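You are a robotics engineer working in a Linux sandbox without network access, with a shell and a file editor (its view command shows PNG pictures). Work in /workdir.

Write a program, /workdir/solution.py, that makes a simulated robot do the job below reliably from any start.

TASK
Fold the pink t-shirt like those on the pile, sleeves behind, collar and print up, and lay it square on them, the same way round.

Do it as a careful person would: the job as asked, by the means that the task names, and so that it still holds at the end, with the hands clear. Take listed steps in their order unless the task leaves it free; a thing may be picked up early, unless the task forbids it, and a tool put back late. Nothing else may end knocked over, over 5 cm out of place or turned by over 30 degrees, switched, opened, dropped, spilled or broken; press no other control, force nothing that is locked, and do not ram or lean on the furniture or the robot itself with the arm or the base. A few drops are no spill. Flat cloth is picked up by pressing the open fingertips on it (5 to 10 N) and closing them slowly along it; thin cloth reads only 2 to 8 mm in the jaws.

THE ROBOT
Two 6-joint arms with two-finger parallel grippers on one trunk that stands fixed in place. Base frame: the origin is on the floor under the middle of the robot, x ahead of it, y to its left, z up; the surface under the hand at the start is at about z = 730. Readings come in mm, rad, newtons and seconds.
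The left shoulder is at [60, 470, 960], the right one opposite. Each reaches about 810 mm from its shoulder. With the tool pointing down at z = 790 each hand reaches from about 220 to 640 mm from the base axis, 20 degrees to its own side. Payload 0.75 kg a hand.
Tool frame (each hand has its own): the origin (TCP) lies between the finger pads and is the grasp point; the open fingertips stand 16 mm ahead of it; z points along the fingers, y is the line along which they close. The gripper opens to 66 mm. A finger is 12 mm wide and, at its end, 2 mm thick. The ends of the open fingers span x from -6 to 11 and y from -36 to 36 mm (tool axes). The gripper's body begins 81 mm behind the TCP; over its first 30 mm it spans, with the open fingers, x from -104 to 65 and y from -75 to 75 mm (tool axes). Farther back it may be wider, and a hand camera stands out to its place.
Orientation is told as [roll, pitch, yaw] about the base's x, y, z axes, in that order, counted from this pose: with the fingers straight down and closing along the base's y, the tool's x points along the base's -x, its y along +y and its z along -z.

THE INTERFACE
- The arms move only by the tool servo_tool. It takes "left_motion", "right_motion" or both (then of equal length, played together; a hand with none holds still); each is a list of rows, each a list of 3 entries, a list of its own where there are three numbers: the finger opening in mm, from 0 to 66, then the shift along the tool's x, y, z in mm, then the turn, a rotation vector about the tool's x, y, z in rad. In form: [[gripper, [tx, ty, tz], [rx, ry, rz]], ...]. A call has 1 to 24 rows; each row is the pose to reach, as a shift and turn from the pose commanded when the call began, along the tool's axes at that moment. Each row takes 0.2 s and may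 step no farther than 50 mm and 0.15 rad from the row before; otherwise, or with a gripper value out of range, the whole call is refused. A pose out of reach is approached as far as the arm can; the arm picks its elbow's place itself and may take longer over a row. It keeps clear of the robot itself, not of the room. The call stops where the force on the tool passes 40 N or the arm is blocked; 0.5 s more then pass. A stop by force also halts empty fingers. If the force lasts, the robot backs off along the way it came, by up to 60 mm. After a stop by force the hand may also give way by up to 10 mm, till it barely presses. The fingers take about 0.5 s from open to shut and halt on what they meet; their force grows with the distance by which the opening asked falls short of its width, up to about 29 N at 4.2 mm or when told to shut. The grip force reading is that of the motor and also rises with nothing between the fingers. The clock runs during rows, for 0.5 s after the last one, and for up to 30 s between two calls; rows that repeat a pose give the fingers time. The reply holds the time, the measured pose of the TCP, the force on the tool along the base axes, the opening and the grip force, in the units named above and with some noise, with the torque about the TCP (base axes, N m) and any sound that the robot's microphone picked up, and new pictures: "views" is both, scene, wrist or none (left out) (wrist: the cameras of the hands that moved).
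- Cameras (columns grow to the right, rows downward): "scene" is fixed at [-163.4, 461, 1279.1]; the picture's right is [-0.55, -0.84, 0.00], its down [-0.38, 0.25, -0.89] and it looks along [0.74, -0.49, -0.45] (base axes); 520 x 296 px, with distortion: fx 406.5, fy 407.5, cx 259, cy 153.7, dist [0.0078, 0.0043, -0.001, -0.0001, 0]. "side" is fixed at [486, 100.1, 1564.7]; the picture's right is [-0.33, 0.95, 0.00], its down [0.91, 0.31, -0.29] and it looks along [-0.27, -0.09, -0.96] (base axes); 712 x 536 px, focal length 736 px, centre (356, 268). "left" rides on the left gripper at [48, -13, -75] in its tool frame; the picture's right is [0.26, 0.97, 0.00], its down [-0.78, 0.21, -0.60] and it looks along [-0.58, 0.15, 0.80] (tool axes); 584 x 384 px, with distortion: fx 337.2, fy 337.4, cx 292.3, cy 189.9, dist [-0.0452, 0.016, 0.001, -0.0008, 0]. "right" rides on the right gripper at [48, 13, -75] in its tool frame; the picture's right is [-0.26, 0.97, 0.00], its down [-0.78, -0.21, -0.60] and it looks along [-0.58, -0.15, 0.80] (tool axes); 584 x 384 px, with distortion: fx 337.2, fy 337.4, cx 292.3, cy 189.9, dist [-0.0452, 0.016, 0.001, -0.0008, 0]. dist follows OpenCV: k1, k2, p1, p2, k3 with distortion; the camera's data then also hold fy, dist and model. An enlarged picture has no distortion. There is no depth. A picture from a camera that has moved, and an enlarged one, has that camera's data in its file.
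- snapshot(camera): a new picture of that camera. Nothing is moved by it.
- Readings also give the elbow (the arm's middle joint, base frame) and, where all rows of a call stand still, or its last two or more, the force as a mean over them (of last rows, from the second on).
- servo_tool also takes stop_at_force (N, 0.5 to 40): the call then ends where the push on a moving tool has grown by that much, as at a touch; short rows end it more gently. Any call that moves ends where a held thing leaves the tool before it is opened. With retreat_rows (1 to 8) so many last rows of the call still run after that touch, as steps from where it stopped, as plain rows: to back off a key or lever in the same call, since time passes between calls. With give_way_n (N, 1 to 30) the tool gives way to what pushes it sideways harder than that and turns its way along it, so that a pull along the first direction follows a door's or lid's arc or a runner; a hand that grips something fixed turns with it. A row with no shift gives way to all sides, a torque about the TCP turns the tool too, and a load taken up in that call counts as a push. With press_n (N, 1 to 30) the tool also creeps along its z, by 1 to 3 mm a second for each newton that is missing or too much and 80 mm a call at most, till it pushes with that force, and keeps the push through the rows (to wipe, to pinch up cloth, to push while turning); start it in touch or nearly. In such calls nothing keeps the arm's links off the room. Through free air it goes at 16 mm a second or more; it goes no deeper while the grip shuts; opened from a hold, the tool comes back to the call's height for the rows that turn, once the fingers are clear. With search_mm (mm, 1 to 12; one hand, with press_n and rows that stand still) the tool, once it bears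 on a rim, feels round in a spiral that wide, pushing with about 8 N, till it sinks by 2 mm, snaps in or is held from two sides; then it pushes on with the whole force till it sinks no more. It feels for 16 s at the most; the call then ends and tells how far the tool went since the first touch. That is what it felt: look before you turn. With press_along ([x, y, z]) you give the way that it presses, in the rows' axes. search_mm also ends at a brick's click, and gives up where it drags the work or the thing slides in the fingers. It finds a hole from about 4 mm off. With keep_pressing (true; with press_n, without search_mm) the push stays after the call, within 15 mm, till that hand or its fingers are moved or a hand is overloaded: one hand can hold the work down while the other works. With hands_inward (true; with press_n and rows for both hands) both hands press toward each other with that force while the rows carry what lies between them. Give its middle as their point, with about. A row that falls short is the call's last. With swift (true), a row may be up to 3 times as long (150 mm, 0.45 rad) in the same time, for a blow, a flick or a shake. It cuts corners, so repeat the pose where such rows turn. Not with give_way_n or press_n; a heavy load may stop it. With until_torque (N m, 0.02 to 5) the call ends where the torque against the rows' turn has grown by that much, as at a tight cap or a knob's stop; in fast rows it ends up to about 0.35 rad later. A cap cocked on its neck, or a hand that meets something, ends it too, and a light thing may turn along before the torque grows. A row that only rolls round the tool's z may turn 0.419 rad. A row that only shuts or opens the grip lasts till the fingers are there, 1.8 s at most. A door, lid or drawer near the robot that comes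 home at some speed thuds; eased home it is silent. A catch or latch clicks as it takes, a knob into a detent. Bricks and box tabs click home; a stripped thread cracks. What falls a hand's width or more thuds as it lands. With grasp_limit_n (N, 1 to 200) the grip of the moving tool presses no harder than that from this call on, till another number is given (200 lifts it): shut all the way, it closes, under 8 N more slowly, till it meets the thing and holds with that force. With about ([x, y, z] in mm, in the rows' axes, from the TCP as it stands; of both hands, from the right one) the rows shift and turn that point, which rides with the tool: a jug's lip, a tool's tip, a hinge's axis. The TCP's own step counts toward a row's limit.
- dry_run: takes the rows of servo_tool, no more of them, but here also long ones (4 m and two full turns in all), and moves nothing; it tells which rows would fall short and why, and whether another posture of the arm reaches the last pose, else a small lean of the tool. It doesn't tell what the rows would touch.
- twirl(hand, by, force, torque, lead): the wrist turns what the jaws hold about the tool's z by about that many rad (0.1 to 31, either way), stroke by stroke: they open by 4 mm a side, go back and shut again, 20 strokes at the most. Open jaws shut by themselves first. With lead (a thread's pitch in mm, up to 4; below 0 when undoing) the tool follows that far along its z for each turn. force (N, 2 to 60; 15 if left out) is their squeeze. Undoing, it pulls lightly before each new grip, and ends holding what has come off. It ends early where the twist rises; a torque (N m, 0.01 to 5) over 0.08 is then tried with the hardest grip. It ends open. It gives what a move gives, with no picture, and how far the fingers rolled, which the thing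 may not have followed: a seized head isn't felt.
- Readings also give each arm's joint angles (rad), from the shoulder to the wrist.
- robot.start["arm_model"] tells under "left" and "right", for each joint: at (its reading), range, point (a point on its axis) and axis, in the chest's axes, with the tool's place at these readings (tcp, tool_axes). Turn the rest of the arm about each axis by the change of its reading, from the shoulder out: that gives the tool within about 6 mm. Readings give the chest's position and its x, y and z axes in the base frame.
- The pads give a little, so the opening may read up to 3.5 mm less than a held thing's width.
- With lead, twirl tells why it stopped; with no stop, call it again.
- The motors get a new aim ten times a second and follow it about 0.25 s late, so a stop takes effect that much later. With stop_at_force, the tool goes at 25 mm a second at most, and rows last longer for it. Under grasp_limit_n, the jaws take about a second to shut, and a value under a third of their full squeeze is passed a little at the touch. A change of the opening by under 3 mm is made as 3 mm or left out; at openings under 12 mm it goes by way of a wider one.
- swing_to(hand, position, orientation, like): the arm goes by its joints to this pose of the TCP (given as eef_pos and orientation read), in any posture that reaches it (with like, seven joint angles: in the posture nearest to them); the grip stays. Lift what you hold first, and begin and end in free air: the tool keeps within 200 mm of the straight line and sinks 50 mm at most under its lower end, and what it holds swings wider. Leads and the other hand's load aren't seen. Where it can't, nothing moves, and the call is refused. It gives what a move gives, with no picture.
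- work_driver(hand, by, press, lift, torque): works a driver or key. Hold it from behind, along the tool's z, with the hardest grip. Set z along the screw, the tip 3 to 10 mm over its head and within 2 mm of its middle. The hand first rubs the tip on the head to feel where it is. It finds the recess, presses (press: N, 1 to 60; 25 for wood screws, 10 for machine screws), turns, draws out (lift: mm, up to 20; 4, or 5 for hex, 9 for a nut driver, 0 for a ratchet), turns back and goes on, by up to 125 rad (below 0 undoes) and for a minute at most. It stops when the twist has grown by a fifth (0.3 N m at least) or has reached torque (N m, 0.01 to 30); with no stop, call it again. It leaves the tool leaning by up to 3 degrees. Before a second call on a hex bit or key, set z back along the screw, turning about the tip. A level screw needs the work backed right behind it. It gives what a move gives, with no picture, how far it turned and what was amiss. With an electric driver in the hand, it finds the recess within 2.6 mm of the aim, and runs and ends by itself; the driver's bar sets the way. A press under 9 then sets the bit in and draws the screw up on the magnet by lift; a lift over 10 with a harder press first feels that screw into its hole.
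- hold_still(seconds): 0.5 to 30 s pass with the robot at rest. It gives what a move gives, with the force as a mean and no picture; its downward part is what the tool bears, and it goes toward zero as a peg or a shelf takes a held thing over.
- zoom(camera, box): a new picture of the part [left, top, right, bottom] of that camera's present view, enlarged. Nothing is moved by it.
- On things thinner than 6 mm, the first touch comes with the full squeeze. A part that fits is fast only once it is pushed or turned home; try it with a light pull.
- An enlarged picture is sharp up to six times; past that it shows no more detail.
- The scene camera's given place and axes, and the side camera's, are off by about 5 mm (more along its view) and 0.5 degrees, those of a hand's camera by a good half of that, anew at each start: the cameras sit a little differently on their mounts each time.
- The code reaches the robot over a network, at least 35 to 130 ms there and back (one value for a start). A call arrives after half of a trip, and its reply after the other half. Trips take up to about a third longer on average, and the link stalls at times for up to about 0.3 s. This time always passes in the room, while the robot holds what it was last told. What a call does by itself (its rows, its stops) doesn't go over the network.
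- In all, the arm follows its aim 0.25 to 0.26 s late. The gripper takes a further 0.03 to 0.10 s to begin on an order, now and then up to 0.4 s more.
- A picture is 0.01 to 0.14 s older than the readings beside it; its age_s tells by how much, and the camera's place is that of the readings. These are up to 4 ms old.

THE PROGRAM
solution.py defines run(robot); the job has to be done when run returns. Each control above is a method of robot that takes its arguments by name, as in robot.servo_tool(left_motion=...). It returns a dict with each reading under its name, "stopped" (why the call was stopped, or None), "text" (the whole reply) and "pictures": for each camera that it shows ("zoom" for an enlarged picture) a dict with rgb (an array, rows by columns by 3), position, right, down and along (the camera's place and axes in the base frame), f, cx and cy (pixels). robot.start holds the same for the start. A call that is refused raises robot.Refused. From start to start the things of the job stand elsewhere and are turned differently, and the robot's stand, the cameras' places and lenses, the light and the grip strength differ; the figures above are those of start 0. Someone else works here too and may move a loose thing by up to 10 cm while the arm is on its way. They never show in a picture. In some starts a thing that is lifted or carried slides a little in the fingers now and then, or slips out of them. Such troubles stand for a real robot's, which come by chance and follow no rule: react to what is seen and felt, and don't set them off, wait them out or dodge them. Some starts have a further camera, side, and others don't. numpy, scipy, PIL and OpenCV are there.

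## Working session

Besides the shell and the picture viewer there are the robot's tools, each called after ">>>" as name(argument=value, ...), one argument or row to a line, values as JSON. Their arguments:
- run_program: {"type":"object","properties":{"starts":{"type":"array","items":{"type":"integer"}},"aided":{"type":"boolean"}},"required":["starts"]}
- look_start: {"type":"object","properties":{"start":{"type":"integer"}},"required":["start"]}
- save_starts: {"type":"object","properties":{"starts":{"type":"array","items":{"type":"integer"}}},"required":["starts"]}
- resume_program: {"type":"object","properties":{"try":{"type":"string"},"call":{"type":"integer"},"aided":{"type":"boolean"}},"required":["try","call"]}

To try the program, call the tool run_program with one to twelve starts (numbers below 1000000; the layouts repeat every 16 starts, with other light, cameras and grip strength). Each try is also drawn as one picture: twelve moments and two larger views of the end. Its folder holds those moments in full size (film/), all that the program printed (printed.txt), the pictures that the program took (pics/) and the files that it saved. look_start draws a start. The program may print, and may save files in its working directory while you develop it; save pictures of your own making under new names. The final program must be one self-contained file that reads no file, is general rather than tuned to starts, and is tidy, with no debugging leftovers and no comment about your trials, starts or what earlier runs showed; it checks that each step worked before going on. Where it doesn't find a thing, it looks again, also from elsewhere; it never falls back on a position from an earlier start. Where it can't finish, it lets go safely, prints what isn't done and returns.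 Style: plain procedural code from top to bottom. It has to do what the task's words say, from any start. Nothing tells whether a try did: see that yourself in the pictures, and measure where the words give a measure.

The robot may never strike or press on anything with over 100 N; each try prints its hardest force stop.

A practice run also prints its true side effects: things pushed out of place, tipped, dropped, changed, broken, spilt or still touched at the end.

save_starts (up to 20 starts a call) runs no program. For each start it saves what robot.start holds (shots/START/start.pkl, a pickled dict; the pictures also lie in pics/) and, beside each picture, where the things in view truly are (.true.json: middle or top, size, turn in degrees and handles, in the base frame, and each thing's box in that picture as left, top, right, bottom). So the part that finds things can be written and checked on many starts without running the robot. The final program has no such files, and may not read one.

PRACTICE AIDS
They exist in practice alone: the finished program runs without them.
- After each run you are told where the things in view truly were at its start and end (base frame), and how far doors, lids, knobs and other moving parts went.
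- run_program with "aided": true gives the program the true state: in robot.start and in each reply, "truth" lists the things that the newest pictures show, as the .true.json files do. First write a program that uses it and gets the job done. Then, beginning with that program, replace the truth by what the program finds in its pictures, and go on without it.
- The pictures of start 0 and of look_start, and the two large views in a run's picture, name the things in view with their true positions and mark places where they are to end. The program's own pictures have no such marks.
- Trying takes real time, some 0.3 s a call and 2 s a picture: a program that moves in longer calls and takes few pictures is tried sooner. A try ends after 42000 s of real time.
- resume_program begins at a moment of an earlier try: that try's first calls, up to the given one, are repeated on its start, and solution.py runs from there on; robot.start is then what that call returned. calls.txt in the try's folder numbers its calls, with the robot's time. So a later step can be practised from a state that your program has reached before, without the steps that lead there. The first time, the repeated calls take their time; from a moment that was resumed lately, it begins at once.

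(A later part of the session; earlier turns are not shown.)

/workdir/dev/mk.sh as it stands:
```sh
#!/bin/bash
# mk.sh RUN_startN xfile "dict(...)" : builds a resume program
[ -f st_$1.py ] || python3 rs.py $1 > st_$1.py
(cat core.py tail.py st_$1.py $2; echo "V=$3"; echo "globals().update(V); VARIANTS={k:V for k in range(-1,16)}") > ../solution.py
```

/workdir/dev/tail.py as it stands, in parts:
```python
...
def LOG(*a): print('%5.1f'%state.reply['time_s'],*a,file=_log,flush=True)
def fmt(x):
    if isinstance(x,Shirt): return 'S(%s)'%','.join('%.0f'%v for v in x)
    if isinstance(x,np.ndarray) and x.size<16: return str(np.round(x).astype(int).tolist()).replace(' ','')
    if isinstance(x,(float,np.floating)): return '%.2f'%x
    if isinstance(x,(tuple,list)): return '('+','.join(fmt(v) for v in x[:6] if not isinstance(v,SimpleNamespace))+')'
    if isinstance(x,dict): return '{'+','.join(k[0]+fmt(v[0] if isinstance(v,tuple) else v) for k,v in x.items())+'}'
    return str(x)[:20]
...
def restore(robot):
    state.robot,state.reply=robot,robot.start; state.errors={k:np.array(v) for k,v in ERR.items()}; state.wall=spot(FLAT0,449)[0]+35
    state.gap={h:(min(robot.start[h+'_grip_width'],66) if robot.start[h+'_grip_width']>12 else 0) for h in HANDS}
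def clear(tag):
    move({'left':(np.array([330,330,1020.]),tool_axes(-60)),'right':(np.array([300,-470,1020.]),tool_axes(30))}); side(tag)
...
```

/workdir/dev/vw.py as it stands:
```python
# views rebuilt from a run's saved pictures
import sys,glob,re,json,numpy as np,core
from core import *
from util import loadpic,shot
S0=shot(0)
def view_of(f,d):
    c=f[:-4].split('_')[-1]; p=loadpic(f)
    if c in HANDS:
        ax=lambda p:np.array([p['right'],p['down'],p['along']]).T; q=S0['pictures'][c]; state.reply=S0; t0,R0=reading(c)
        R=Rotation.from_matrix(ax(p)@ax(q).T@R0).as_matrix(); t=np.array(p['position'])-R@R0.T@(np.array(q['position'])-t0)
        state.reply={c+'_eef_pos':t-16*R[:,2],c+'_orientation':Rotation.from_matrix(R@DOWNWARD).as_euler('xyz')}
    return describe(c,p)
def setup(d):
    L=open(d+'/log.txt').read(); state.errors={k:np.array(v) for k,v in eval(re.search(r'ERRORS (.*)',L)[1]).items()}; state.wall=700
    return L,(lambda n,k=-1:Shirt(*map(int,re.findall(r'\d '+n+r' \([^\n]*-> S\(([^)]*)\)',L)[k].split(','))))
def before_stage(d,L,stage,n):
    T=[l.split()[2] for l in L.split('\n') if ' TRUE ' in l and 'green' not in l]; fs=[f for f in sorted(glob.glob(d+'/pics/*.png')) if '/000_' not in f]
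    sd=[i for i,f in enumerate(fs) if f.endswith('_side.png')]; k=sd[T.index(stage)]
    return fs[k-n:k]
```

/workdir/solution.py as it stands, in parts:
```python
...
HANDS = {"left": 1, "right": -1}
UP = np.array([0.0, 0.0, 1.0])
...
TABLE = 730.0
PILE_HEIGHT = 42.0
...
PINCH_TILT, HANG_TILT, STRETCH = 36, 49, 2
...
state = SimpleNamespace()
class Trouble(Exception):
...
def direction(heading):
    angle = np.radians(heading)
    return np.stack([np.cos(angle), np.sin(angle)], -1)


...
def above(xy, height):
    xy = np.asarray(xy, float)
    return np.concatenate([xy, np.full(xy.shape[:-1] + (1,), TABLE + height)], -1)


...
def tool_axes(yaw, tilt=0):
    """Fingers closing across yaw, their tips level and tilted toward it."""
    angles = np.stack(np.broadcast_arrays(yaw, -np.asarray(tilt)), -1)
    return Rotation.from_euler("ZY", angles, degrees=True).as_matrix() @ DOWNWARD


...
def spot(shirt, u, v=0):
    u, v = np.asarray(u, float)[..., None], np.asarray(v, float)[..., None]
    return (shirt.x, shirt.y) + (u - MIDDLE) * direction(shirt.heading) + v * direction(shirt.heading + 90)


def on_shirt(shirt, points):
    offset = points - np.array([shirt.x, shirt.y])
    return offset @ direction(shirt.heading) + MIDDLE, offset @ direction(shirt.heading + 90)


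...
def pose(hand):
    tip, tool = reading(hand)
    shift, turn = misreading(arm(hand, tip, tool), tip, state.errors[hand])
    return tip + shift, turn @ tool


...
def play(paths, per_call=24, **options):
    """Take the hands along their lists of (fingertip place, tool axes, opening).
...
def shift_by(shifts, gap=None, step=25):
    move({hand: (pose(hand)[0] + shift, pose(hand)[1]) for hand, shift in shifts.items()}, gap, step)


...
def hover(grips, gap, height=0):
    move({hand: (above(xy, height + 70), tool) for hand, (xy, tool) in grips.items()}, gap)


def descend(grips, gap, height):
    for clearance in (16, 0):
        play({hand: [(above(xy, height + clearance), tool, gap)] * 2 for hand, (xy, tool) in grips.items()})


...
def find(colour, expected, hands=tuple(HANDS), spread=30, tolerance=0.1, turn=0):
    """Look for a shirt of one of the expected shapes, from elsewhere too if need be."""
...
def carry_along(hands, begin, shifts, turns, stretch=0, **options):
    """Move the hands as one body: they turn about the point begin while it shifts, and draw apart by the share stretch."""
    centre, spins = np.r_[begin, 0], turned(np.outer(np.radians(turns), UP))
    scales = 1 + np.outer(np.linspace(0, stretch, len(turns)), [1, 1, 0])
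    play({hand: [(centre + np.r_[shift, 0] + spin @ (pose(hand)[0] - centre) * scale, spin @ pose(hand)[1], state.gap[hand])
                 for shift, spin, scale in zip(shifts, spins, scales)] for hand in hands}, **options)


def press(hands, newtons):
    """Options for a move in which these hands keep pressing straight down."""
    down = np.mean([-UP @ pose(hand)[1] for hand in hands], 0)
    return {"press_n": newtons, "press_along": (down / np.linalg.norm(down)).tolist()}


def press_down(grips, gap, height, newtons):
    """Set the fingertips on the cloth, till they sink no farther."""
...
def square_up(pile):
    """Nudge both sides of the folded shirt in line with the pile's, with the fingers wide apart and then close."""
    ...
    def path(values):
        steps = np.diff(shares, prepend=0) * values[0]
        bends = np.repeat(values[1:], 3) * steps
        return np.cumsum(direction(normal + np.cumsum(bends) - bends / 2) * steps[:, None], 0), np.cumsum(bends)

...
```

>>> run_program(
  starts=[154,155,156,157,158,159,160,161,162,163,164,165],
)

```text
start 154: the program ran to its end; ended at 176 s after 147 calls; force stops 0; side effects: none; picture: runs/075_start154/film.png
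truly, at the start (base frame, mm): stencilled pink t-shirt middle [424.0, 167.0, 732.0], its own corners (two of the hem, then the upper outer ends) [[194.0, 335.0, 732.0], [191.0, 2.0, 732.0], [537.0, -86.0, 733.0], [541.0, 418.0, 733.0]], the middle of its top edge [627.0, 166.0, 732.0], 100% lying open; folded green t-shirt middle [399.0, -294.0, 761.0], turned -107.0 degrees; folded yellow t-shirt middle [408.0, -292.0, 740.0], turned -110.0 degrees
truly, at the end (base frame, mm): stencilled pink t-shirt middle [375.0, -304.0, 787.0], its own corners (two of the hem, then the upper outer ends) [[448.0, -290.0, 776.0], [450.0, -366.0, 774.0], [434.0, -288.0, 794.0], [424.0, -305.0, 784.0]], the middle of its top edge [489.0, -341.0, 773.0], 27% lying open; folded green t-shirt middle [388.0, -300.0, 761.0], turned -104.0 degrees; folded yellow t-shirt middle [397.0, -300.0, 740.0], turned -106.0 degrees; shut orange tin middle [308.0, -608.0, 740.0], turned -110.0 degrees; shut green tin middle [357.0, -675.0, 740.0], turned -85.0 degrees; shut purple tin middle [250.0, -670.0, 740.0], turned -78.0 degrees

start 155: the program ran to its end; ended at 214 s after 168 calls; force stops 0; side effects: none; picture: runs/075_start155/film.png
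truly, at the start (base frame, mm): stencilled pink t-shirt middle [464.0, -64.0, 732.0], its own corners (two of the hem, then the upper outer ends) [[233.0, 103.0, 732.0], [232.0, -230.0, 732.0], [578.0, -317.0, 733.0], [579.0, 188.0, 733.0]], the middle of its top edge [667.0, -64.0, 732.0], 100% lying open
truly, at the end (base frame, mm): stencilled pink t-shirt middle [464.0, -513.0, 790.0], its own corners (two of the hem, then the upper outer ends) [[546.0, -501.0, 776.0], [540.0, -536.0, 777.0], [528.0, -477.0, 804.0], [517.0, -509.0, 798.0]], the middle of its top edge [562.0, -514.0, 777.0], 25% lying open; folded green t-shirt middle [475.0, -509.0, 761.0], turned -89.0 degrees; folded yellow t-shirt middle [484.0, -505.0, 740.0], turned -91.0 degrees

start 156: the program ran to its end; ended at 207 s after 160 calls; force stops 0; side effects: none; picture: runs/075_start156/film.png
truly, at the start (base frame, mm): stencilled pink t-shirt middle [481.0, 138.0, 732.0], its own corners (two of the hem, then the upper outer ends) [[269.0, 330.0, 732.0], [232.0, -1.0, 732.0], [567.0, -125.0, 733.0], [623.0, 377.0, 733.0]], the middle of its top edge [683.0, 116.0, 732.0], 100% lying open
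truly, at the end (base frame, mm): stencilled pink t-shirt middle [521.0, -380.0, 789.0], its own corners (two of the hem, then the upper outer ends) [[603.0, -372.0, 773.0], [595.0, -404.0, 778.0], [580.0, -346.0, 799.0], [558.0, -397.0, 780.0]], the middle of its top edge [620.0, -405.0, 773.0], 25% lying open; folded green t-shirt middle [532.0, -377.0, 761.0], turned -97.0 degrees; folded yellow t-shirt middle [539.0, -381.0, 740.0], turned -97.0 degrees; shut orange tin middle [358.0, -658.0, 740.0], turned -110.0 degrees

start 157: the program ran to its end; ended at 224 s after 174 calls; force stops 0; side effects: none; picture: runs/075_start157/film.png
truly, at the start (base frame, mm): stencilled pink t-shirt middle [499.0, -105.0, 732.0], its own corners (two of the hem, then the upper outer ends) [[305.0, 103.0, 732.0], [239.0, -223.0, 732.0], [562.0, -375.0, 733.0], [661.0, 120.0, 733.0]], the middle of its top edge [698.0, -145.0, 732.0], 100% lying open; folded green t-shirt middle [474.0, -528.0, 761.0], turned -60.0 degrees; folded yellow t-shirt middle [480.0, -524.0, 740.0], turned -63.0 degrees
truly, at the end (base frame, mm): stencilled pink t-shirt middle [471.0, -535.0, 787.0], its own corners (two of the hem, then the upper outer ends) [[540.0, -497.0, 778.0], [550.0, -530.0, 774.0], [509.0, -469.0, 796.0], [512.0, -524.0, 778.0]], the middle of its top edge [573.0, -483.0, 776.0], 27% lying open; folded green t-shirt middle [483.0, -530.0, 761.0], turned -62.0 degrees; folded yellow t-shirt middle [490.0, -525.0, 740.0], turned -65.0 degrees

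start 158: the program ran to its end; ended at 192 s after 150 calls; force stops 0; side effects: none; picture: runs/075_start158/film.png
truly, at the start (base frame, mm): stencilled pink t-shirt middle [449.0, -34.0, 732.0], its own corners (two of the hem, then the upper outer ends) [[225.0, 142.0, 732.0], [211.0, -191.0, 732.0], [553.0, -291.0, 733.0], [574.0, 213.0, 733.0]], the middle of its top edge [652.0, -43.0, 732.0], 100% lying open; folded green t-shirt middle [383.0, -454.0, 761.0], turned -99.0 degrees; folded yellow t-shirt middle [393.0, -457.0, 740.0], turned -101.0 degrees
truly, at the end (base frame, mm): stencilled pink t-shirt middle [377.0, -453.0, 787.0], its own corners (two of the hem, then the upper outer ends) [[455.0, -444.0, 776.0], [446.0, -500.0, 775.0], [443.0, -435.0, 797.0], [411.0, -474.0, 787.0]], the middle of its top edge [486.0, -479.0, 775.0], 27% lying open; folded green t-shirt middle [388.0, -447.0, 761.0], turned -100.0 degrees; folded yellow t-shirt middle [398.0, -450.0, 740.0], turned -102.0 degrees

start 159: the program ran to its end; ended at 188 s after 154 calls; force stops 0; side effects: none; picture: runs/075_start159/film.png
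truly, at the start (base frame, mm): stencilled pink t-shirt middle [453.0, 50.0, 732.0], its own corners (two of the hem, then the upper outer ends) [[213.0, 203.0, 732.0], [231.0, -130.0, 732.0], [582.0, -196.0, 733.0], [553.0, 308.0, 733.0]], the middle of its top edge [656.0, 61.0, 732.0], 100% lying open; folded green t-shirt middle [434.0, -475.0, 761.0], turned -78.0 degrees; folded yellow t-shirt middle [444.0, -463.0, 740.0], turned -81.0 degrees
truly, at the end (base frame, mm): stencilled pink t-shirt middle [440.0, -466.0, 788.0], its own corners (two of the hem, then the upper outer ends) [[513.0, -443.0, 773.0], [515.0, -465.0, 777.0], [471.0, -413.0, 790.0], [485.0, -494.0, 786.0]], the middle of its top edge [551.0, -444.0, 773.0], 25% lying open; folded green t-shirt middle [459.0, -466.0, 761.0], turned -79.0 degrees; folded yellow t-shirt middle [471.0, -452.0, 740.0], turned -82.0 degrees; shut orange tin middle [308.0, -708.0, 740.0], turned -110.0 degrees

start 160: the program ran to its end; ended at 181 s after 150 calls; force stops 0; side effects: none; picture: runs/075_start160/film.png
truly, at the start (base frame, mm): stencilled pink t-shirt middle [451.0, 90.0, 732.0], its own corners (two of the hem, then the upper outer ends) [[248.0, 291.0, 732.0], [196.0, -38.0, 732.0], [525.0, -177.0, 733.0], [604.0, 321.0, 733.0]], the middle of its top edge [651.0, 58.0, 732.0], 100% lying open
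truly, at the end (base frame, mm): stencilled pink t-shirt middle [418.0, -329.0, 787.0], its own corners (two of the hem, then the upper outer ends) [[497.0, -295.0, 776.0], [506.0, -392.0, 773.0], [472.0, -292.0, 803.0], [468.0, -362.0, 779.0]], the middle of its top edge [529.0, -347.0, 773.0], 27% lying open; folded green t-shirt middle [429.0, -330.0, 761.0], turned -92.0 degrees; folded yellow t-shirt middle [439.0, -330.0, 740.0], turned -95.0 degrees; shut orange tin middle [308.0, -608.0, 740.0], turned -110.0 degrees; shut green tin middle [357.0, -675.0, 740.0], turned -85.0 degrees; shut purple tin middle [250.0, -670.0, 740.0], turned -78.0 degrees

start 161: the program ran to its end; ended at 180 s after 150 calls; force stops 0; side effects: none; picture: runs/075_start161/film.png
truly, at the start (base frame, mm): stencilled pink t-shirt middle [463.0, 142.0, 732.0], its own corners (two of the hem, then the upper outer ends) [[226.0, 301.0, 732.0], [237.0, -32.0, 732.0], [586.0, -106.0, 733.0], [569.0, 398.0, 733.0]], the middle of its top edge [666.0, 149.0, 732.0], 100% lying open; folded green t-shirt middle [475.0, -313.0, 761.0], turned -61.0 degrees; folded yellow t-shirt middle [481.0, -309.0, 740.0], turned -64.0 degrees
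truly, at the end (base frame, mm): stencilled pink t-shirt middle [462.0, -312.0, 787.0], its own corners (two of the hem, then the upper outer ends) [[502.0, -237.0, 774.0], [546.0, -311.0, 780.0], [479.0, -250.0, 800.0], [522.0, -293.0, 772.0]], the middle of its top edge [570.0, -263.0, 773.0], 29% lying open; folded green t-shirt middle [474.0, -315.0, 761.0], turned -60.0 degrees; folded yellow t-shirt middle [480.0, -310.0, 740.0], turned -63.0 degrees; shut orange tin middle [358.0, -608.0, 740.0], turned -110.0 degrees; shut purple tin middle [300.0, -670.0, 740.0], turned -78.0 degrees; shut green tin middle [407.0, -675.0, 740.0], turned -85.0 degrees

start 162: the program ran to its end; ended at 188 s after 150 calls; force stops 0; side effects: none; picture: runs/075_start162/film.png
truly, at the start (base frame, mm): stencilled pink t-shirt middle [446.0, -35.0, 732.0], its own corners (two of the hem, then the upper outer ends) [[213.0, 130.0, 732.0], [216.0, -203.0, 732.0], [563.0, -286.0, 733.0], [559.0, 218.0, 733.0]], the middle of its top edge [649.0, -34.0, 732.0], 100% lying open; folded green t-shirt middle [422.0, -545.0, 761.0], turned -60.0 degrees; folded yellow t-shirt middle [428.0, -540.0, 740.0], turned -62.0 degrees
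truly, at the end (base frame, mm): stencilled pink t-shirt middle [416.0, -530.0, 787.0], its own corners (two of the hem, then the upper outer ends) [[482.0, -473.0, 779.0], [494.0, -528.0, 788.0], [436.0, -463.0, 795.0], [465.0, -518.0, 780.0]], the middle of its top edge [519.0, -473.0, 775.0], 28% lying open; folded green t-shirt middle [427.0, -529.0, 761.0], turned -59.0 degrees; folded yellow t-shirt middle [432.0, -525.0, 740.0], turned -60.0 degrees

start 163: the program ran to its end; ended at 183 s after 152 calls; force stops 0; side effects: none; picture: runs/075_start163/film.png
truly, at the start (base frame, mm): stencilled pink t-shirt middle [424.0, 12.0, 732.0], its own corners (two of the hem, then the upper outer ends) [[192.0, 177.0, 732.0], [194.0, -156.0, 732.0], [540.0, -239.0, 733.0], [537.0, 265.0, 733.0]], the middle of its top edge [627.0, 13.0, 732.0], 100% lying open; folded green t-shirt middle [439.0, -445.0, 761.0], turned -109.0 degrees; folded yellow t-shirt middle [449.0, -443.0, 740.0], turned -112.0 degrees
truly, at the end (base frame, mm): stencilled pink t-shirt middle [433.0, -440.0, 787.0], its own corners (two of the hem, then the upper outer ends) [[511.0, -437.0, 775.0], [497.0, -493.0, 782.0], [515.0, -423.0, 793.0], [465.0, -456.0, 789.0]], the middle of its top edge [540.0, -454.0, 773.0], 27% lying open; folded green t-shirt middle [448.0, -444.0, 761.0], turned -103.0 degrees; folded yellow t-shirt middle [456.0, -445.0, 740.0], turned -106.0 degrees

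start 164: the program ran to its end; ended at 194 s after 152 calls; force stops 0; side effects: none; picture: runs/075_start164/film.png
truly, at the start (base frame, mm): stencilled pink t-shirt middle [428.0, 103.0, 732.0], its own corners (two of the hem, then the upper outer ends) [[196.0, 269.0, 732.0], [197.0, -64.0, 732.0], [544.0, -149.0, 733.0], [542.0, 356.0, 733.0]], the middle of its top edge [631.0, 104.0, 732.0], 100% lying open; folded green t-shirt middle [378.0, -385.0, 761.0], turned -91.0 degrees; folded yellow t-shirt middle [388.0, -383.0, 740.0], turned -93.0 degrees
truly, at the end (base frame, mm): stencilled pink t-shirt middle [367.0, -386.0, 787.0], its own corners (two of the hem, then the upper outer ends) [[416.0, -366.0, 776.0], [438.0, -430.0, 773.0], [420.0, -349.0, 792.0], [428.0, -396.0, 772.0]], the middle of its top edge [488.0, -411.0, 773.0], 30% lying open; folded green t-shirt middle [384.0, -391.0, 761.0], turned -94.0 degrees; folded yellow t-shirt middle [395.0, -393.0, 740.0], turned -97.0 degrees; shut orange tin middle [308.0, -658.0, 740.0], turned -110.0 degrees

start 165: the program ran to its end; ended at 193 s after 165 calls; force stops 0; side effects: none; picture: runs/075_start165/film.png
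truly, at the start (base frame, mm): stencilled pink t-shirt middle [497.0, -88.0, 732.0], its own corners (two of the hem, then the upper outer ends) [[298.0, 116.0, 732.0], [240.0, -212.0, 732.0], [567.0, -356.0, 733.0], [653.0, 141.0, 733.0]], the middle of its top edge [697.0, -123.0, 732.0], 100% lying open; folded green t-shirt middle [502.0, -547.0, 761.0], turned -69.0 degrees; folded yellow t-shirt middle [511.0, -538.0, 740.0], turned -72.0 degrees
truly, at the end (base frame, mm): stencilled pink t-shirt middle [513.0, -538.0, 787.0], its own corners (two of the hem, then the upper outer ends) [[587.0, -502.0, 777.0], [594.0, -531.0, 776.0], [560.0, -481.0, 792.0], [557.0, -527.0, 788.0]], the middle of its top edge [609.0, -506.0, 773.0], 27% lying open; folded green t-shirt middle [520.0, -536.0, 761.0], turned -69.0 degrees; folded yellow t-shirt middle [529.0, -528.0, 740.0], turned -72.0 degrees
```

```bash
cd /workdir/dev && cat >> truth.txt <<E
154 388 -300 -104
155 475 -509 -89
156 532 -377 -97
157 483 -530 -62
158 388 -447 -100
159 459 -466 -79
160 429 -330 -92
161 474 -315 -60
162 427 -529 -59
163 448 -444 -103
164 384 -391 -94
165 520 -536 -69
E
for d in ../runs/075*; do echo -n "$(basename $d): "; cat $d/printed.txt | head -3; echo; done | grep -v '^$'; rm -f a.png; OMP_NUM_THREADS=1 python3 cm.py 075
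```

```text
075_start154: 
075_start155: 
075_start156: 
075_start157: 
075_start158: 
075_start159: 
075_start160: 
075_start161: 
075_start162: 
075_start163: 
075_start164: 
075_start165: 
154 size 197x229 w 171/180 edges L -6 R+14 N -6 F +6 out  8, 9 | end size 192x231 w 175/181 edges L -6 R+10 N -8 F+10 out  5, 5
155 size 187x218 w 174/177 edges L -8 R +6 N -6 F -6 out  5, 5 | end size 192x216 w 169/178 edges L -4 R +8 N -4 F -8 out  6, 8
156 size 187x222 w 168/174 edges L-12 R+10 N -6 F -2 out  3, 9 | end size 185x222 w 171/174 edges L -8 R +4 N -8 F +0 out  1,10
157 size 190x236 w 162/169 edges L -4 R +4 N +6 F +2 out  6,14 | end size 185x237 w 168/172 edges L -2 R -2 N +8 F -0 out  4, 7
158 size 194x225 w 186/185 edges L -8 R+14 N -8 F +4 out  5, 7 | end size 191x225 w 176/182 edges L-12 R+14 N -6 F +2 out  1, 6
159 size 186x229 w 172/168 edges L +0 R -4 N +6 F -6 out  9,12 | end size 180x226 w 170/166 edges L -4 R -6 N +6 F-10 out  2,12
160 size 200x234 w 171/186 edges L +4 R +6 N -0 F +6 out  6,10 | end size 200x231 w 171/186 edges L +4 R +8 N -6 F +8 out  6, 8
161 size 203x240 w 169/182 edges L+16 R -2 N +2 F+10 out 16, 6 | end size 196x243 w 165/184 edges L+12 R -6 N -2 F+16 out  8, 6
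162 size 197x232 w 172/175 edges L+12 R -4 N -0 F +4 out 13, 9 | end size 192x236 w 170/179 edges L +8 R -4 N +6 F +2 out  7, 5
163 size 193x226 w 171/185 edges L +4 R +0 N -0 F -2 out  5, 3 | end size 194x227 w 170/184 edges L +4 R +2 N +2 F -4 out  3, 6
164 size 208x241 w 186/189 edges L +6 R+12 N +6 F +6 out  7,12 | end size 202x240 w 191/195 edges L +8 R +4 N +6 F +6 out  5, 2
165 size 213x224 w 173/189 edges L+20 R +4 N +0 F -6 out 18, 7 | end size 206x222 w 168/188 edges L+10 R +8 N -6 F -2 out  9, 8
```

View /workdir/dev/a.png

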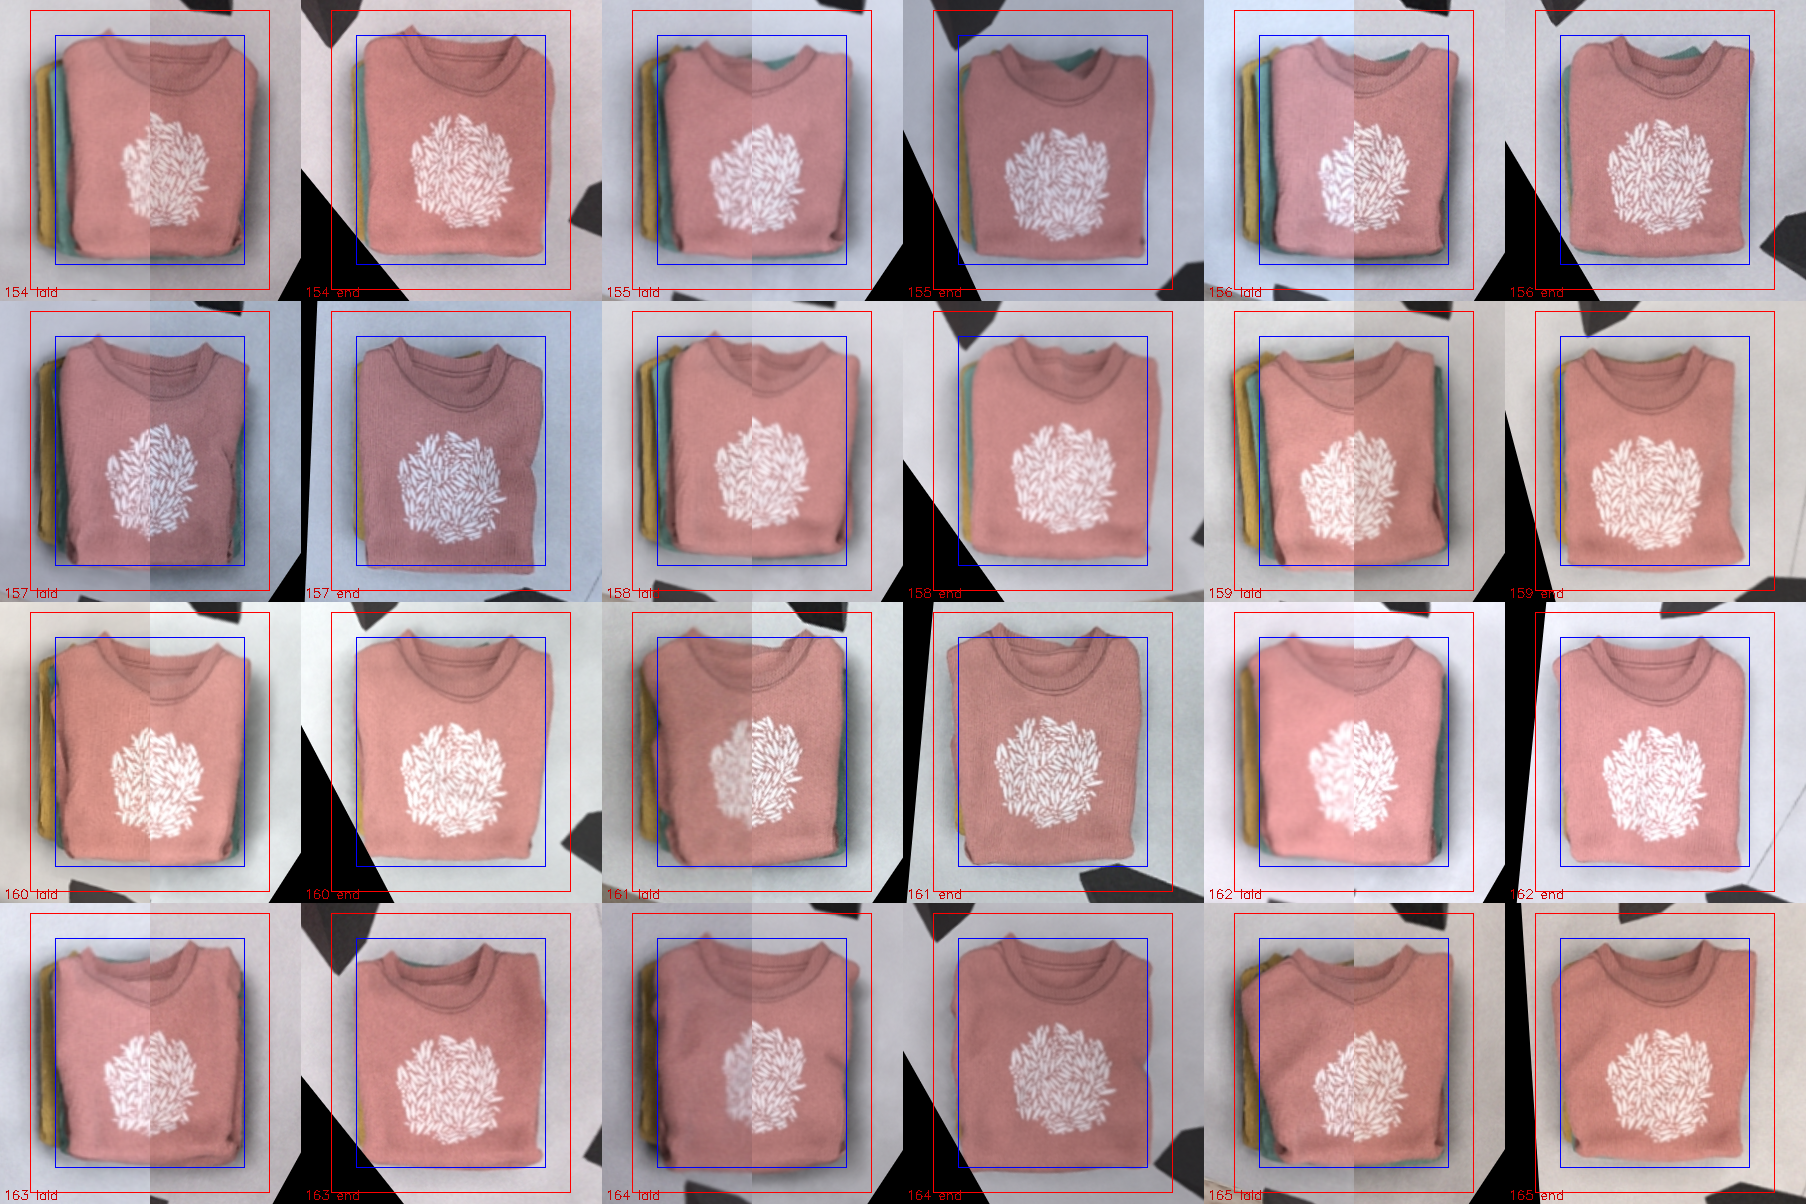

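View /workdir/runs/075_start159/film.png

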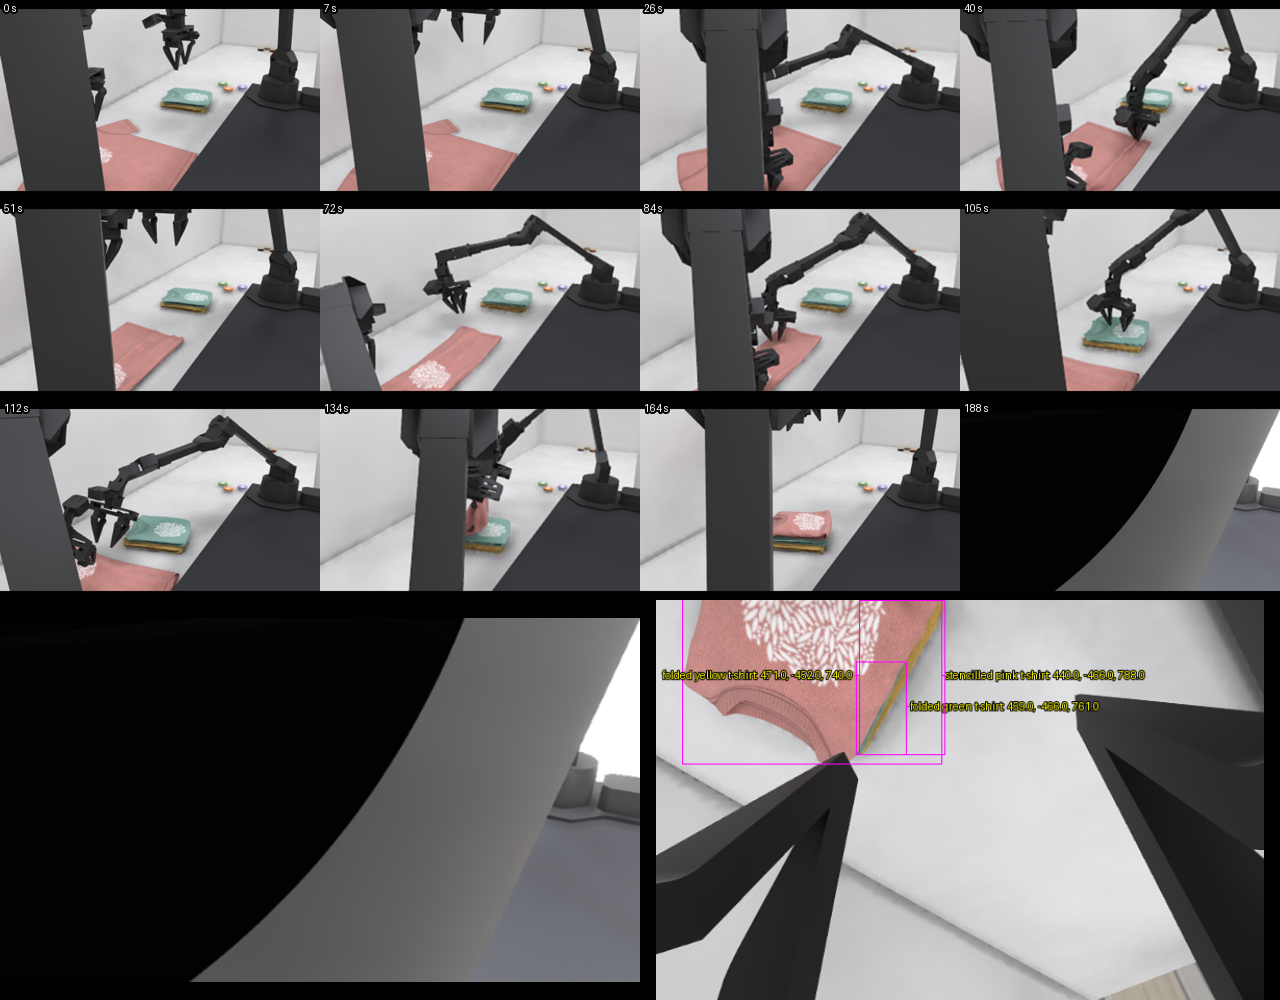

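```bash
cd /workdir/runs && grep -l "left the tool" */log.txt 2>/dev/null | tr '\n' ' '; echo; grep -h "left the tool" */log.txt | cut -c1-260 | tail -12; ls 075_start159; head -5 075_start159/calls.txt; grep -il "left the" */calls.txt | tr '\n' ' '
```

```text
013_start6/log.txt 013_start9/log.txt 017_start22/log.txt 017_start29/log.txt 023_start18/log.txt 023_start23/log.txt 023_start27/log.txt 024_start19/log.txt 024_start21/log.txt 026_start19/log.txt 026_start23/log.txt 038_start61/log.txt 042_start62/log.txt 042_start69/log.txt 044_start89/log.txt 044_start93/log.txt 048_start95/log.txt 049_start109/log.txt 049_start99/log.txt 050_start119/log.txt 050_start121/log.txt 055_start135/log.txt 055_start95/log.txt 060_start131/log.txt 061_start132/log.txt 061_start138/log.txt 061_start141/log.txt 068_start144/log.txt 068_start150/log.txt 
140.4     . 11 P l[418,152,747]w13.5/2F[1,0,2] r[432,79,740]w15.4/1F[-4,-5,3] stopped in row 7 (left hand): the held thing left the tool; the commanded pose is now the measured one ['stopped in row 7 (left hand): the held thing left the tool; the commanded pos
110.5     . 11 P l[408,153,742]w12.9/0F[-2,1,4] r[426,82,743]w12.9/0F[3,4,1] stopped in row 8 (left hand): the held thing left the tool; the commanded pose is now the measured one ['stopped in row 8 (left hand): the held thing left the tool; the commanded pose
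118.0     . 11 P l[409,154,747]w13.8/3F[-1,1,4] r[426,78,741]w15.7/0F[-2,-1,2] stopped in row 7 (left hand): the held thing left the tool; the commanded pose is now the measured one ['stopped in row 7 (left hand): the held thing left the tool; the commanded po
124.1     . 11 P l[420,151,742]w8.2/13F[-1,0,3] r[436,82,748]w8.2/4F[3,2,1] stopped in row 8 (right hand): the held thing left the tool; the commanded pose is now the measured one ['stopped in row 8 (right hand): the held thing left the tool; the commanded pos
107.4     . 11 P l[415,152,742]w12.8/2F[0,0,1] r[430,80,751]w9.4/2F[4,4,1] stopped in row 8 (left hand): the held thing left the tool; the commanded pose is now the measured one ['stopped in row 8 (left hand): the held thing left the tool; the commanded pose i
126.7     . 11 P l[418,153,743]w9.4/4F[-1,1,3] r[434,80,746]w8.2/5F[0,0,2] stopped in row 8 (right hand): the held thing left the tool; the commanded pose is now the measured one ['stopped in row 8 (right hand): the held thing left the tool; the commanded pose
118.9     . 11 P l[425,154,736]w8.2/4F[-1,1,2] r[431,81,739]w9.2/4F[2,2,2] stopped in row 8 (left hand): the held thing left the tool; the commanded pose is now the measured one ['stopped in row 8 (left hand): the held thing left the tool; the commanded pose i
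130.6     . 11 P l[408,150,744]w9.6/2F[-2,2,4] r[418,77,740]w9.2/4F[2,1,2] stopped in row 8 (right hand): the held thing left the tool; the commanded pose is now the measured one ['stopped in row 8 (right hand): the held thing left the tool; the commanded pose
133.4     . 11 P l[401,153,744]w13.6/2F[-2,1,3] r[417,79,733]w14.6/0F[1,1,2] stopped in row 7 (left hand): the held thing left the tool; the commanded pose is now the measured one ['stopped in row 7 (left hand): the held thing left the tool; the commanded pose
132.1     . 11 P l[425,154,745]w9.3/2F[-2,1,2] r[433,79,739]w12.7/0F[4,3,1] stopped in row 8 (right hand): the held thing left the tool; the commanded pose is now the measured one ['stopped in row 8 (right hand): the held thing left the tool; the commanded pos
111.3     . 11 P l[421,152,744]w12.6/1F[-2,1,2] r[432,76,743]w13.0/2F[1,2,2] stopped in row 8 (left hand): the held thing left the tool; the commanded pose is now the measured one ['stopped in row 8 (left hand): the held thing left the tool; the commanded pose
187.3     . 7 P l[438,-77,780]w7.8/1F[0,0,2] r[473,-159,781]w7.5/3F[-1,0,2] stopped in row 4 (right hand): the held thing left the tool; the commanded pose is now the measured one ['stopped in row 4 (right hand): the held thing left the tool; the commanded pos
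calls.txt
film
film.png
pics
printed.txt
solution.py
1 0.1 s snapshot
2 0.2 s snapshot
3 0.3 s snapshot
4 1.9 s servo_tool
5 1.9 s snapshot
```

```bash
cd /workdir/dev && cat > xs.py <<'E'
def stroke(packet, shift, stretch):
    gap, height, u = 40, PILE_HEIGHT + 10, 400
    grips = {hand: (spot(packet, u, side * 45), tool_axes(packet.heading - side * 90, PINCH_TILT)) for hand, side in HANDS.items()}
    hover(grips, gap, height)
    press_down(grips, gap, height, 3)
    carry_along(HANDS, spot(packet, u), np.outer(np.linspace(0, shift, 6), direction(packet.heading + 90)), np.zeros(6), stretch=stretch, **press(HANDS, 3))
    shift_by(dict.fromkeys(HANDS, 70 * UP), step=35)
def resumed(robot):
    restore(robot); state.pile=PILE._replace(height=64); clear('stand_clear')
    for attempt in range(3):
        state.pile=find("pink",[state.pile],tolerance=0.25); off=on_shirt(PILE,spot(state.pile,400))[1]; print(fmt(state.pile),'off %.1f fold %.1f'%(off,on_shirt(PILE,spot(state.pile,240))[1]))
        if (attempt and abs(off)<6) or attempt==2: break
        stroke(state.pile,-off-np.sign(off)*DEAD,ST); clear('stand_clear')
        if SQ: square_up(PILE); clear('stand_clear')
E
./mk.sh 064_start145 xs.py "dict(DEAD=5,ST=0.2,SQ=1)"; python3 -c "import ast;ast.parse(open('../solution.py').read())"
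```

```text
(no output)
```

>>> resume_program(
  try="064_start145",
  call=136,
  aided=true,
)

```text
start 145: the program ran to its end; ended at 236 s after 63 calls; force stops 0; side effects: shirt pile was pushed out of place; picture: runs/076_start145/film.png
truly, at the start (base frame, mm): stencilled pink t-shirt middle [463.0, 142.0, 732.0], its own corners (two of the hem, then the upper outer ends) [[226.0, 301.0, 732.0], [237.0, -32.0, 732.0], [586.0, -106.0, 733.0], [569.0, 398.0, 733.0]], the middle of its top edge [666.0, 149.0, 732.0], 100% lying open; folded green t-shirt middle [475.0, -313.0, 761.0], turned -61.0 degrees; folded yellow t-shirt middle [481.0, -309.0, 740.0], turned -64.0 degrees
truly, at the end (base frame, mm): stencilled pink t-shirt middle [383.0, -133.0, 784.0], its own corners (two of the hem, then the upper outer ends) [[435.0, -55.0, 773.0], [471.0, -159.0, 778.0], [436.0, -102.0, 779.0], [456.0, -101.0, 773.0]], the middle of its top edge [495.0, -108.0, 756.0], 28% lying open; folded green t-shirt middle [382.0, -161.0, 761.0], turned -68.0 degrees; folded yellow t-shirt middle [403.0, -166.0, 740.0], turned -80.0 degrees
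L 8 {'DEAD': 5, 'ST': 0.2, 'SQ': 1}
S(294,-194,32,2,84,32,224,64) off 31.6 fold -6.1
S(287,-174,25,2,86,28,230,64) off 32.0 fold 13.8
S(279,-174,23,2,79,42,239,64) off 29.1 fold 16.3
t 235.7
```

```bash
cd /workdir/dev && cp core_075.py ../solution.py && rm -f a.png && python3 me.py 076 stand_clear
```

```text
076_145 stand_clear size 222x237 w 175/191/222 edges L+44 R-10 N -0 F +8 out 26, 3 fill 0.80 neck 114, 17 h37 DEAD:5,ST:0.2,SQ:1
076_145 stand_clear size 226x234 w 176/193/226 edges L+42 R -4 N -2 F +8 out 26, 6 fill 0.80 neck 114,  5 h36 DEAD:5,ST:0.2,SQ:1
076_145 stand_clear size 220x228 w 175/192/220 edges L+48 R-16 N-14 F+14 out 22, 6 fill 0.82 neck 123, 14 h39 DEAD:5,ST:0.2,SQ:1
076_145 stand_clear size 221x223 w 176/194/221 edges L+42 R-10 N-14 F +8 out 19, 6 fill 0.83 neck 122,  5 h37 DEAD:5,ST:0.2,SQ:1
076_145 stand_clear size 221x220 w 175/191/221 edges L+48 R-16 N-20 F+10 out 21, 7 fill 0.82 neck 125,  7 h38 DEAD:5,ST:0.2,SQ:1
```

View /workdir/dev/a.png

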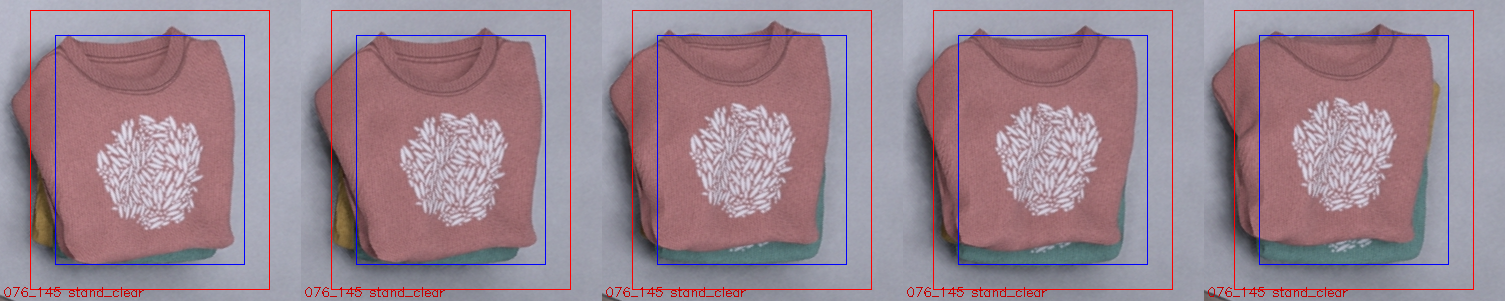

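```bash
cd /workdir/dev && diff core_075.py ../solution.py && echo "solution = validated version"; rm -f a.png; OMP_NUM_THREADS=1 python3 cm.py 064_start145; sed -n '125,150p' ../runs/064_start145/calls.txt | tr '\n' ';'; echo; for d in ../runs/075*; do echo -n "$(basename $d) side:$(ls $d/pics | grep -c side) calls:$(wc -l < $d/calls.txt); "; done; echo; ls ../runs/075_start165/pics | tail -14 | tr '\n' ' '; cat vw.py
```

```text
solution = validated version
145 size 231x242 w 182/191 edges L+44 R -2 N +4 F +8 out 27,12 | end size 200x241 w 170/186 edges L+22 R-10 N -0 F+12 out  9, 4
125 147.8 s servo_tool;126 148.8 s servo_tool;127 150.0 s servo_tool;128 151.0 s servo_tool;129 152.0 s servo_tool;130 152.9 s servo_tool;131 153.9 s servo_tool;132 155.3 s servo_tool;133 157.9 s servo_tool;134 158.0 s snapshot;135 158.1 s snapshot;136 158.2 s snapshot;137 160.9 s servo_tool;138 164.9 s servo_tool;139 166.1 s servo_tool;140 167.1 s servo_tool;141 168.0 s servo_tool;142 169.8 s servo_tool;143 171.6 s servo_tool;144 173.0 s servo_tool;145 175.4 s servo_tool;146 175.4 s snapshot;147 179.7 s servo_tool;
075_start154 side:2 calls:147; 075_start155 side:2 calls:168; 075_start156 side:2 calls:160; 075_start157 side:2 calls:174; 075_start158 side:2 calls:150; 075_start159 side:2 calls:154; 075_start160 side:2 calls:150; 075_start161 side:2 calls:150; 075_start162 side:2 calls:150; 075_start163 side:2 calls:152; 075_start164 side:2 calls:152; 075_start165 side:2 calls:165; 
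124_scene.json 124_scene.png 165_left.json 165_left.png 166_right.json 166_right.png 168_scene.json 168_scene.png 169_left.json 169_left.png 170_right.json 170_right.png 184_right.json 184_right.png # views rebuilt from a run's saved pictures
import sys,glob,re,json,numpy as np,core
from core import *
from util import loadpic,shot
S0=shot(0)
def view_of(f,d):
    c=f[:-4].split('_')[-1]; p=loadpic(f)
    if c in HANDS:
        ax=lambda p:np.array([p['right'],p['down'],p['along']]).T; q=S0['pictures'][c]; state.reply=S0; t0,R0=reading(c)
        R=Rotation.from_matrix(ax(p)@ax(q).T@R0).as_matrix(); t=np.array(p['position'])-R@R0.T@(np.array(q['position'])-t0)
        state.reply={c+'_eef_pos':t-16*R[:,2],c+'_orientation':Rotation.from_matrix(R@DOWNWARD).as_euler('xyz')}
    return describe(c,p)
def setup(d):
    L=open(d+'/log.txt').read(); state.errors={k:np.array(v) for k,v in eval(re.search(r'ERRORS (.*)',L)[1]).items()}; state.wall=700
    return L,(lambda n,k=-1:Shirt(*map(int,re.findall(r'\d '+n+r' \([^\n]*-> S\(([^)]*)\)',L)[k].split(','))))
def before_stage(d,L,stage,n):
    T=[l.split()[2] for l in L.split('\n') if ' TRUE ' in l and 'green' not in l]; fs=[f for f in sorted(glob.glob(d+'/pics/*.png')) if '/000_' not in f]
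    sd=[i for i,f in enumerate(fs) if f.endswith('_side.png')]; k=sd[T.index(stage)]
    return fs[k-n:k]
```

View /workdir/dev/a.png

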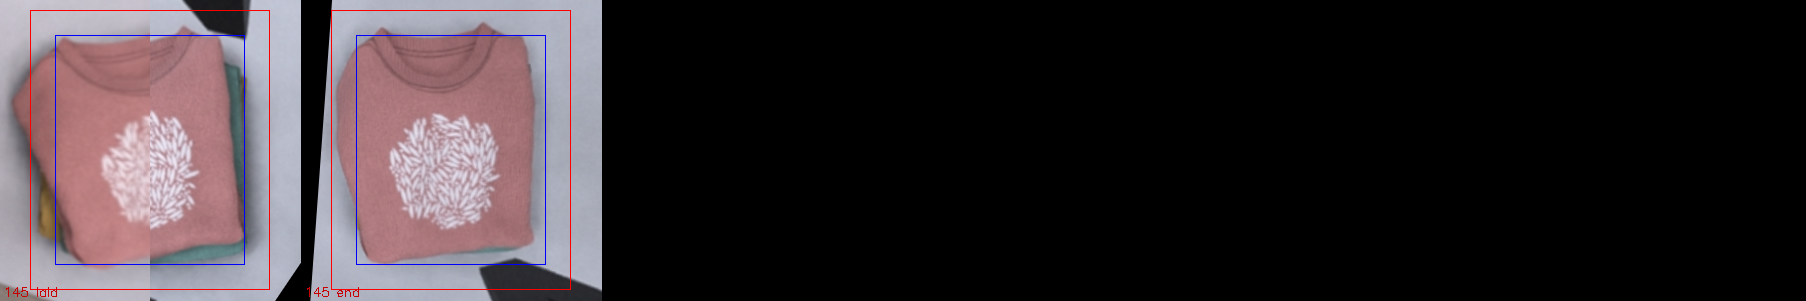

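```bash
cd /workdir/dev && cat > xs.py <<'E'
def tuck(pile, hand, u, path, gap, tilt):
    side=HANDS[hand]; tool=tool_axes(pile.heading - side * 90, tilt); at=lambda v: spot(pile,u,side*v)
    grips={hand:(at(path[0][0]),tool)}
    hover(grips,gap,PILE_HEIGHT); descend(grips,gap,path[0][1])
    for v,h in path[1:]:
        play({hand:[(above(at(v),h),tool,gap)]*2}); LOG('tip',fmt(np.array(on_shirt(pile,pose(hand)[0][:2]))),fmt(pose(hand)[0][2]-TABLE))
    v,h=path[-1]
    play({hand:[(above(at(v+dv),h+dh),tool,gap) for dv,dh in ((15,3),(35,15),(40,53),(40,93))]})
def resumed(robot):
    restore(robot); state.pile=PILE._replace(height=64); clear('stand_clear')
    for args in STEPS:
        tuck(PILE,*args); clear('stand_clear')
E
./mk.sh 064_start145 xs.py "dict(STEPS=[('left',385,[(155,28),(120,36),(98,46),(75,50)],40,18),('left',385,[(140,40),(105,46),(80,50),(58,52)],40,18)])"; python3 -c "import ast;ast.parse(open('../solution.py').read())"; OMP_NUM_THREADS=1 python3 cm.py 064,052 | cut -d'|' -f1
```

```text
142 size 188x228 w 169/178 edges L -8 R +8 N -6 F +4 out  3, 7 
143 size 192x226 w 182/184 edges L -2 R +6 N +0 F -4 out  3, 5 
144 size 205x227 w 174/194 edges L +8 R +8 N +0 F -2 out  8, 3 
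145 size 231x242 w 182/191 edges L+44 R -2 N +4 F +8 out 27,12 
146 size 199x218 w 178/189 edges L+10 R +0 N +4 F-16 out  4, 5 
147 size 189x222 w 165/175 edges L -2 R +2 N +6 F-12 out  7, 7 
148 size 220x230 w 165/182 edges L+22 R+10 N +6 F -4 out 25,12 
149 size 197x223 w 169/173 edges L+16 R -8 N +2 F -8 out 19, 6 
150 size 203x225 w 184/193 edges L +4 R+10 N +2 F -6 out  3, 7 
151 size 186x225 w 171/177 edges L-10 R +6 N -0 F -4 out  8, 4 
152 size 200x223 w 162/180 edges L +4 R +6 N +2 F -8 out 15, 5 
153 size 199x233 w 176/191 edges L +2 R +8 N +6 F -2 out  5, 5 
130 size 218x247 w 166/195 edges L+30 R -0 N+14 F +4 out 19, 4 
131 size 195x238 w 179/179 edges L +4 R +2 N+12 F -2 out  7, 9 
132 size 210x248 w 172/185 edges L+10 R+10 N +6 F+14 out 14,14 
133 size 220x226 w 170/195 edges L+24 R +8 N +4 F -8 out 16,11 
134 size 209x250 w 175/182 edges L+14 R +6 N +8 F+12 out 20, 7 
135 size 182x233 w 162/170 edges L-10 R +4 N +2 F +2 out  6, 8 
136 size 198x231 w 168/174 edges L +6 R +2 N+14 F-12 out 11,11 
137 size 205x236 w 176/194 edges L +6 R+10 N +8 F -2 out  6, 7 
138 size 225x234 w 165/176 edges L+20 R+16 N +0 F +4 out 27,19 
139 size 205x218 w 170/182 edges L +6 R+10 N +4 F-14 out  9,14 
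140 size 189x234 w 166/174 edges L +2 R -2 N +6 F -0 out  8, 9 
141 size 194x228 w 164/175 edges L +0 R +4 N +8 F-10 out  7,10 
```

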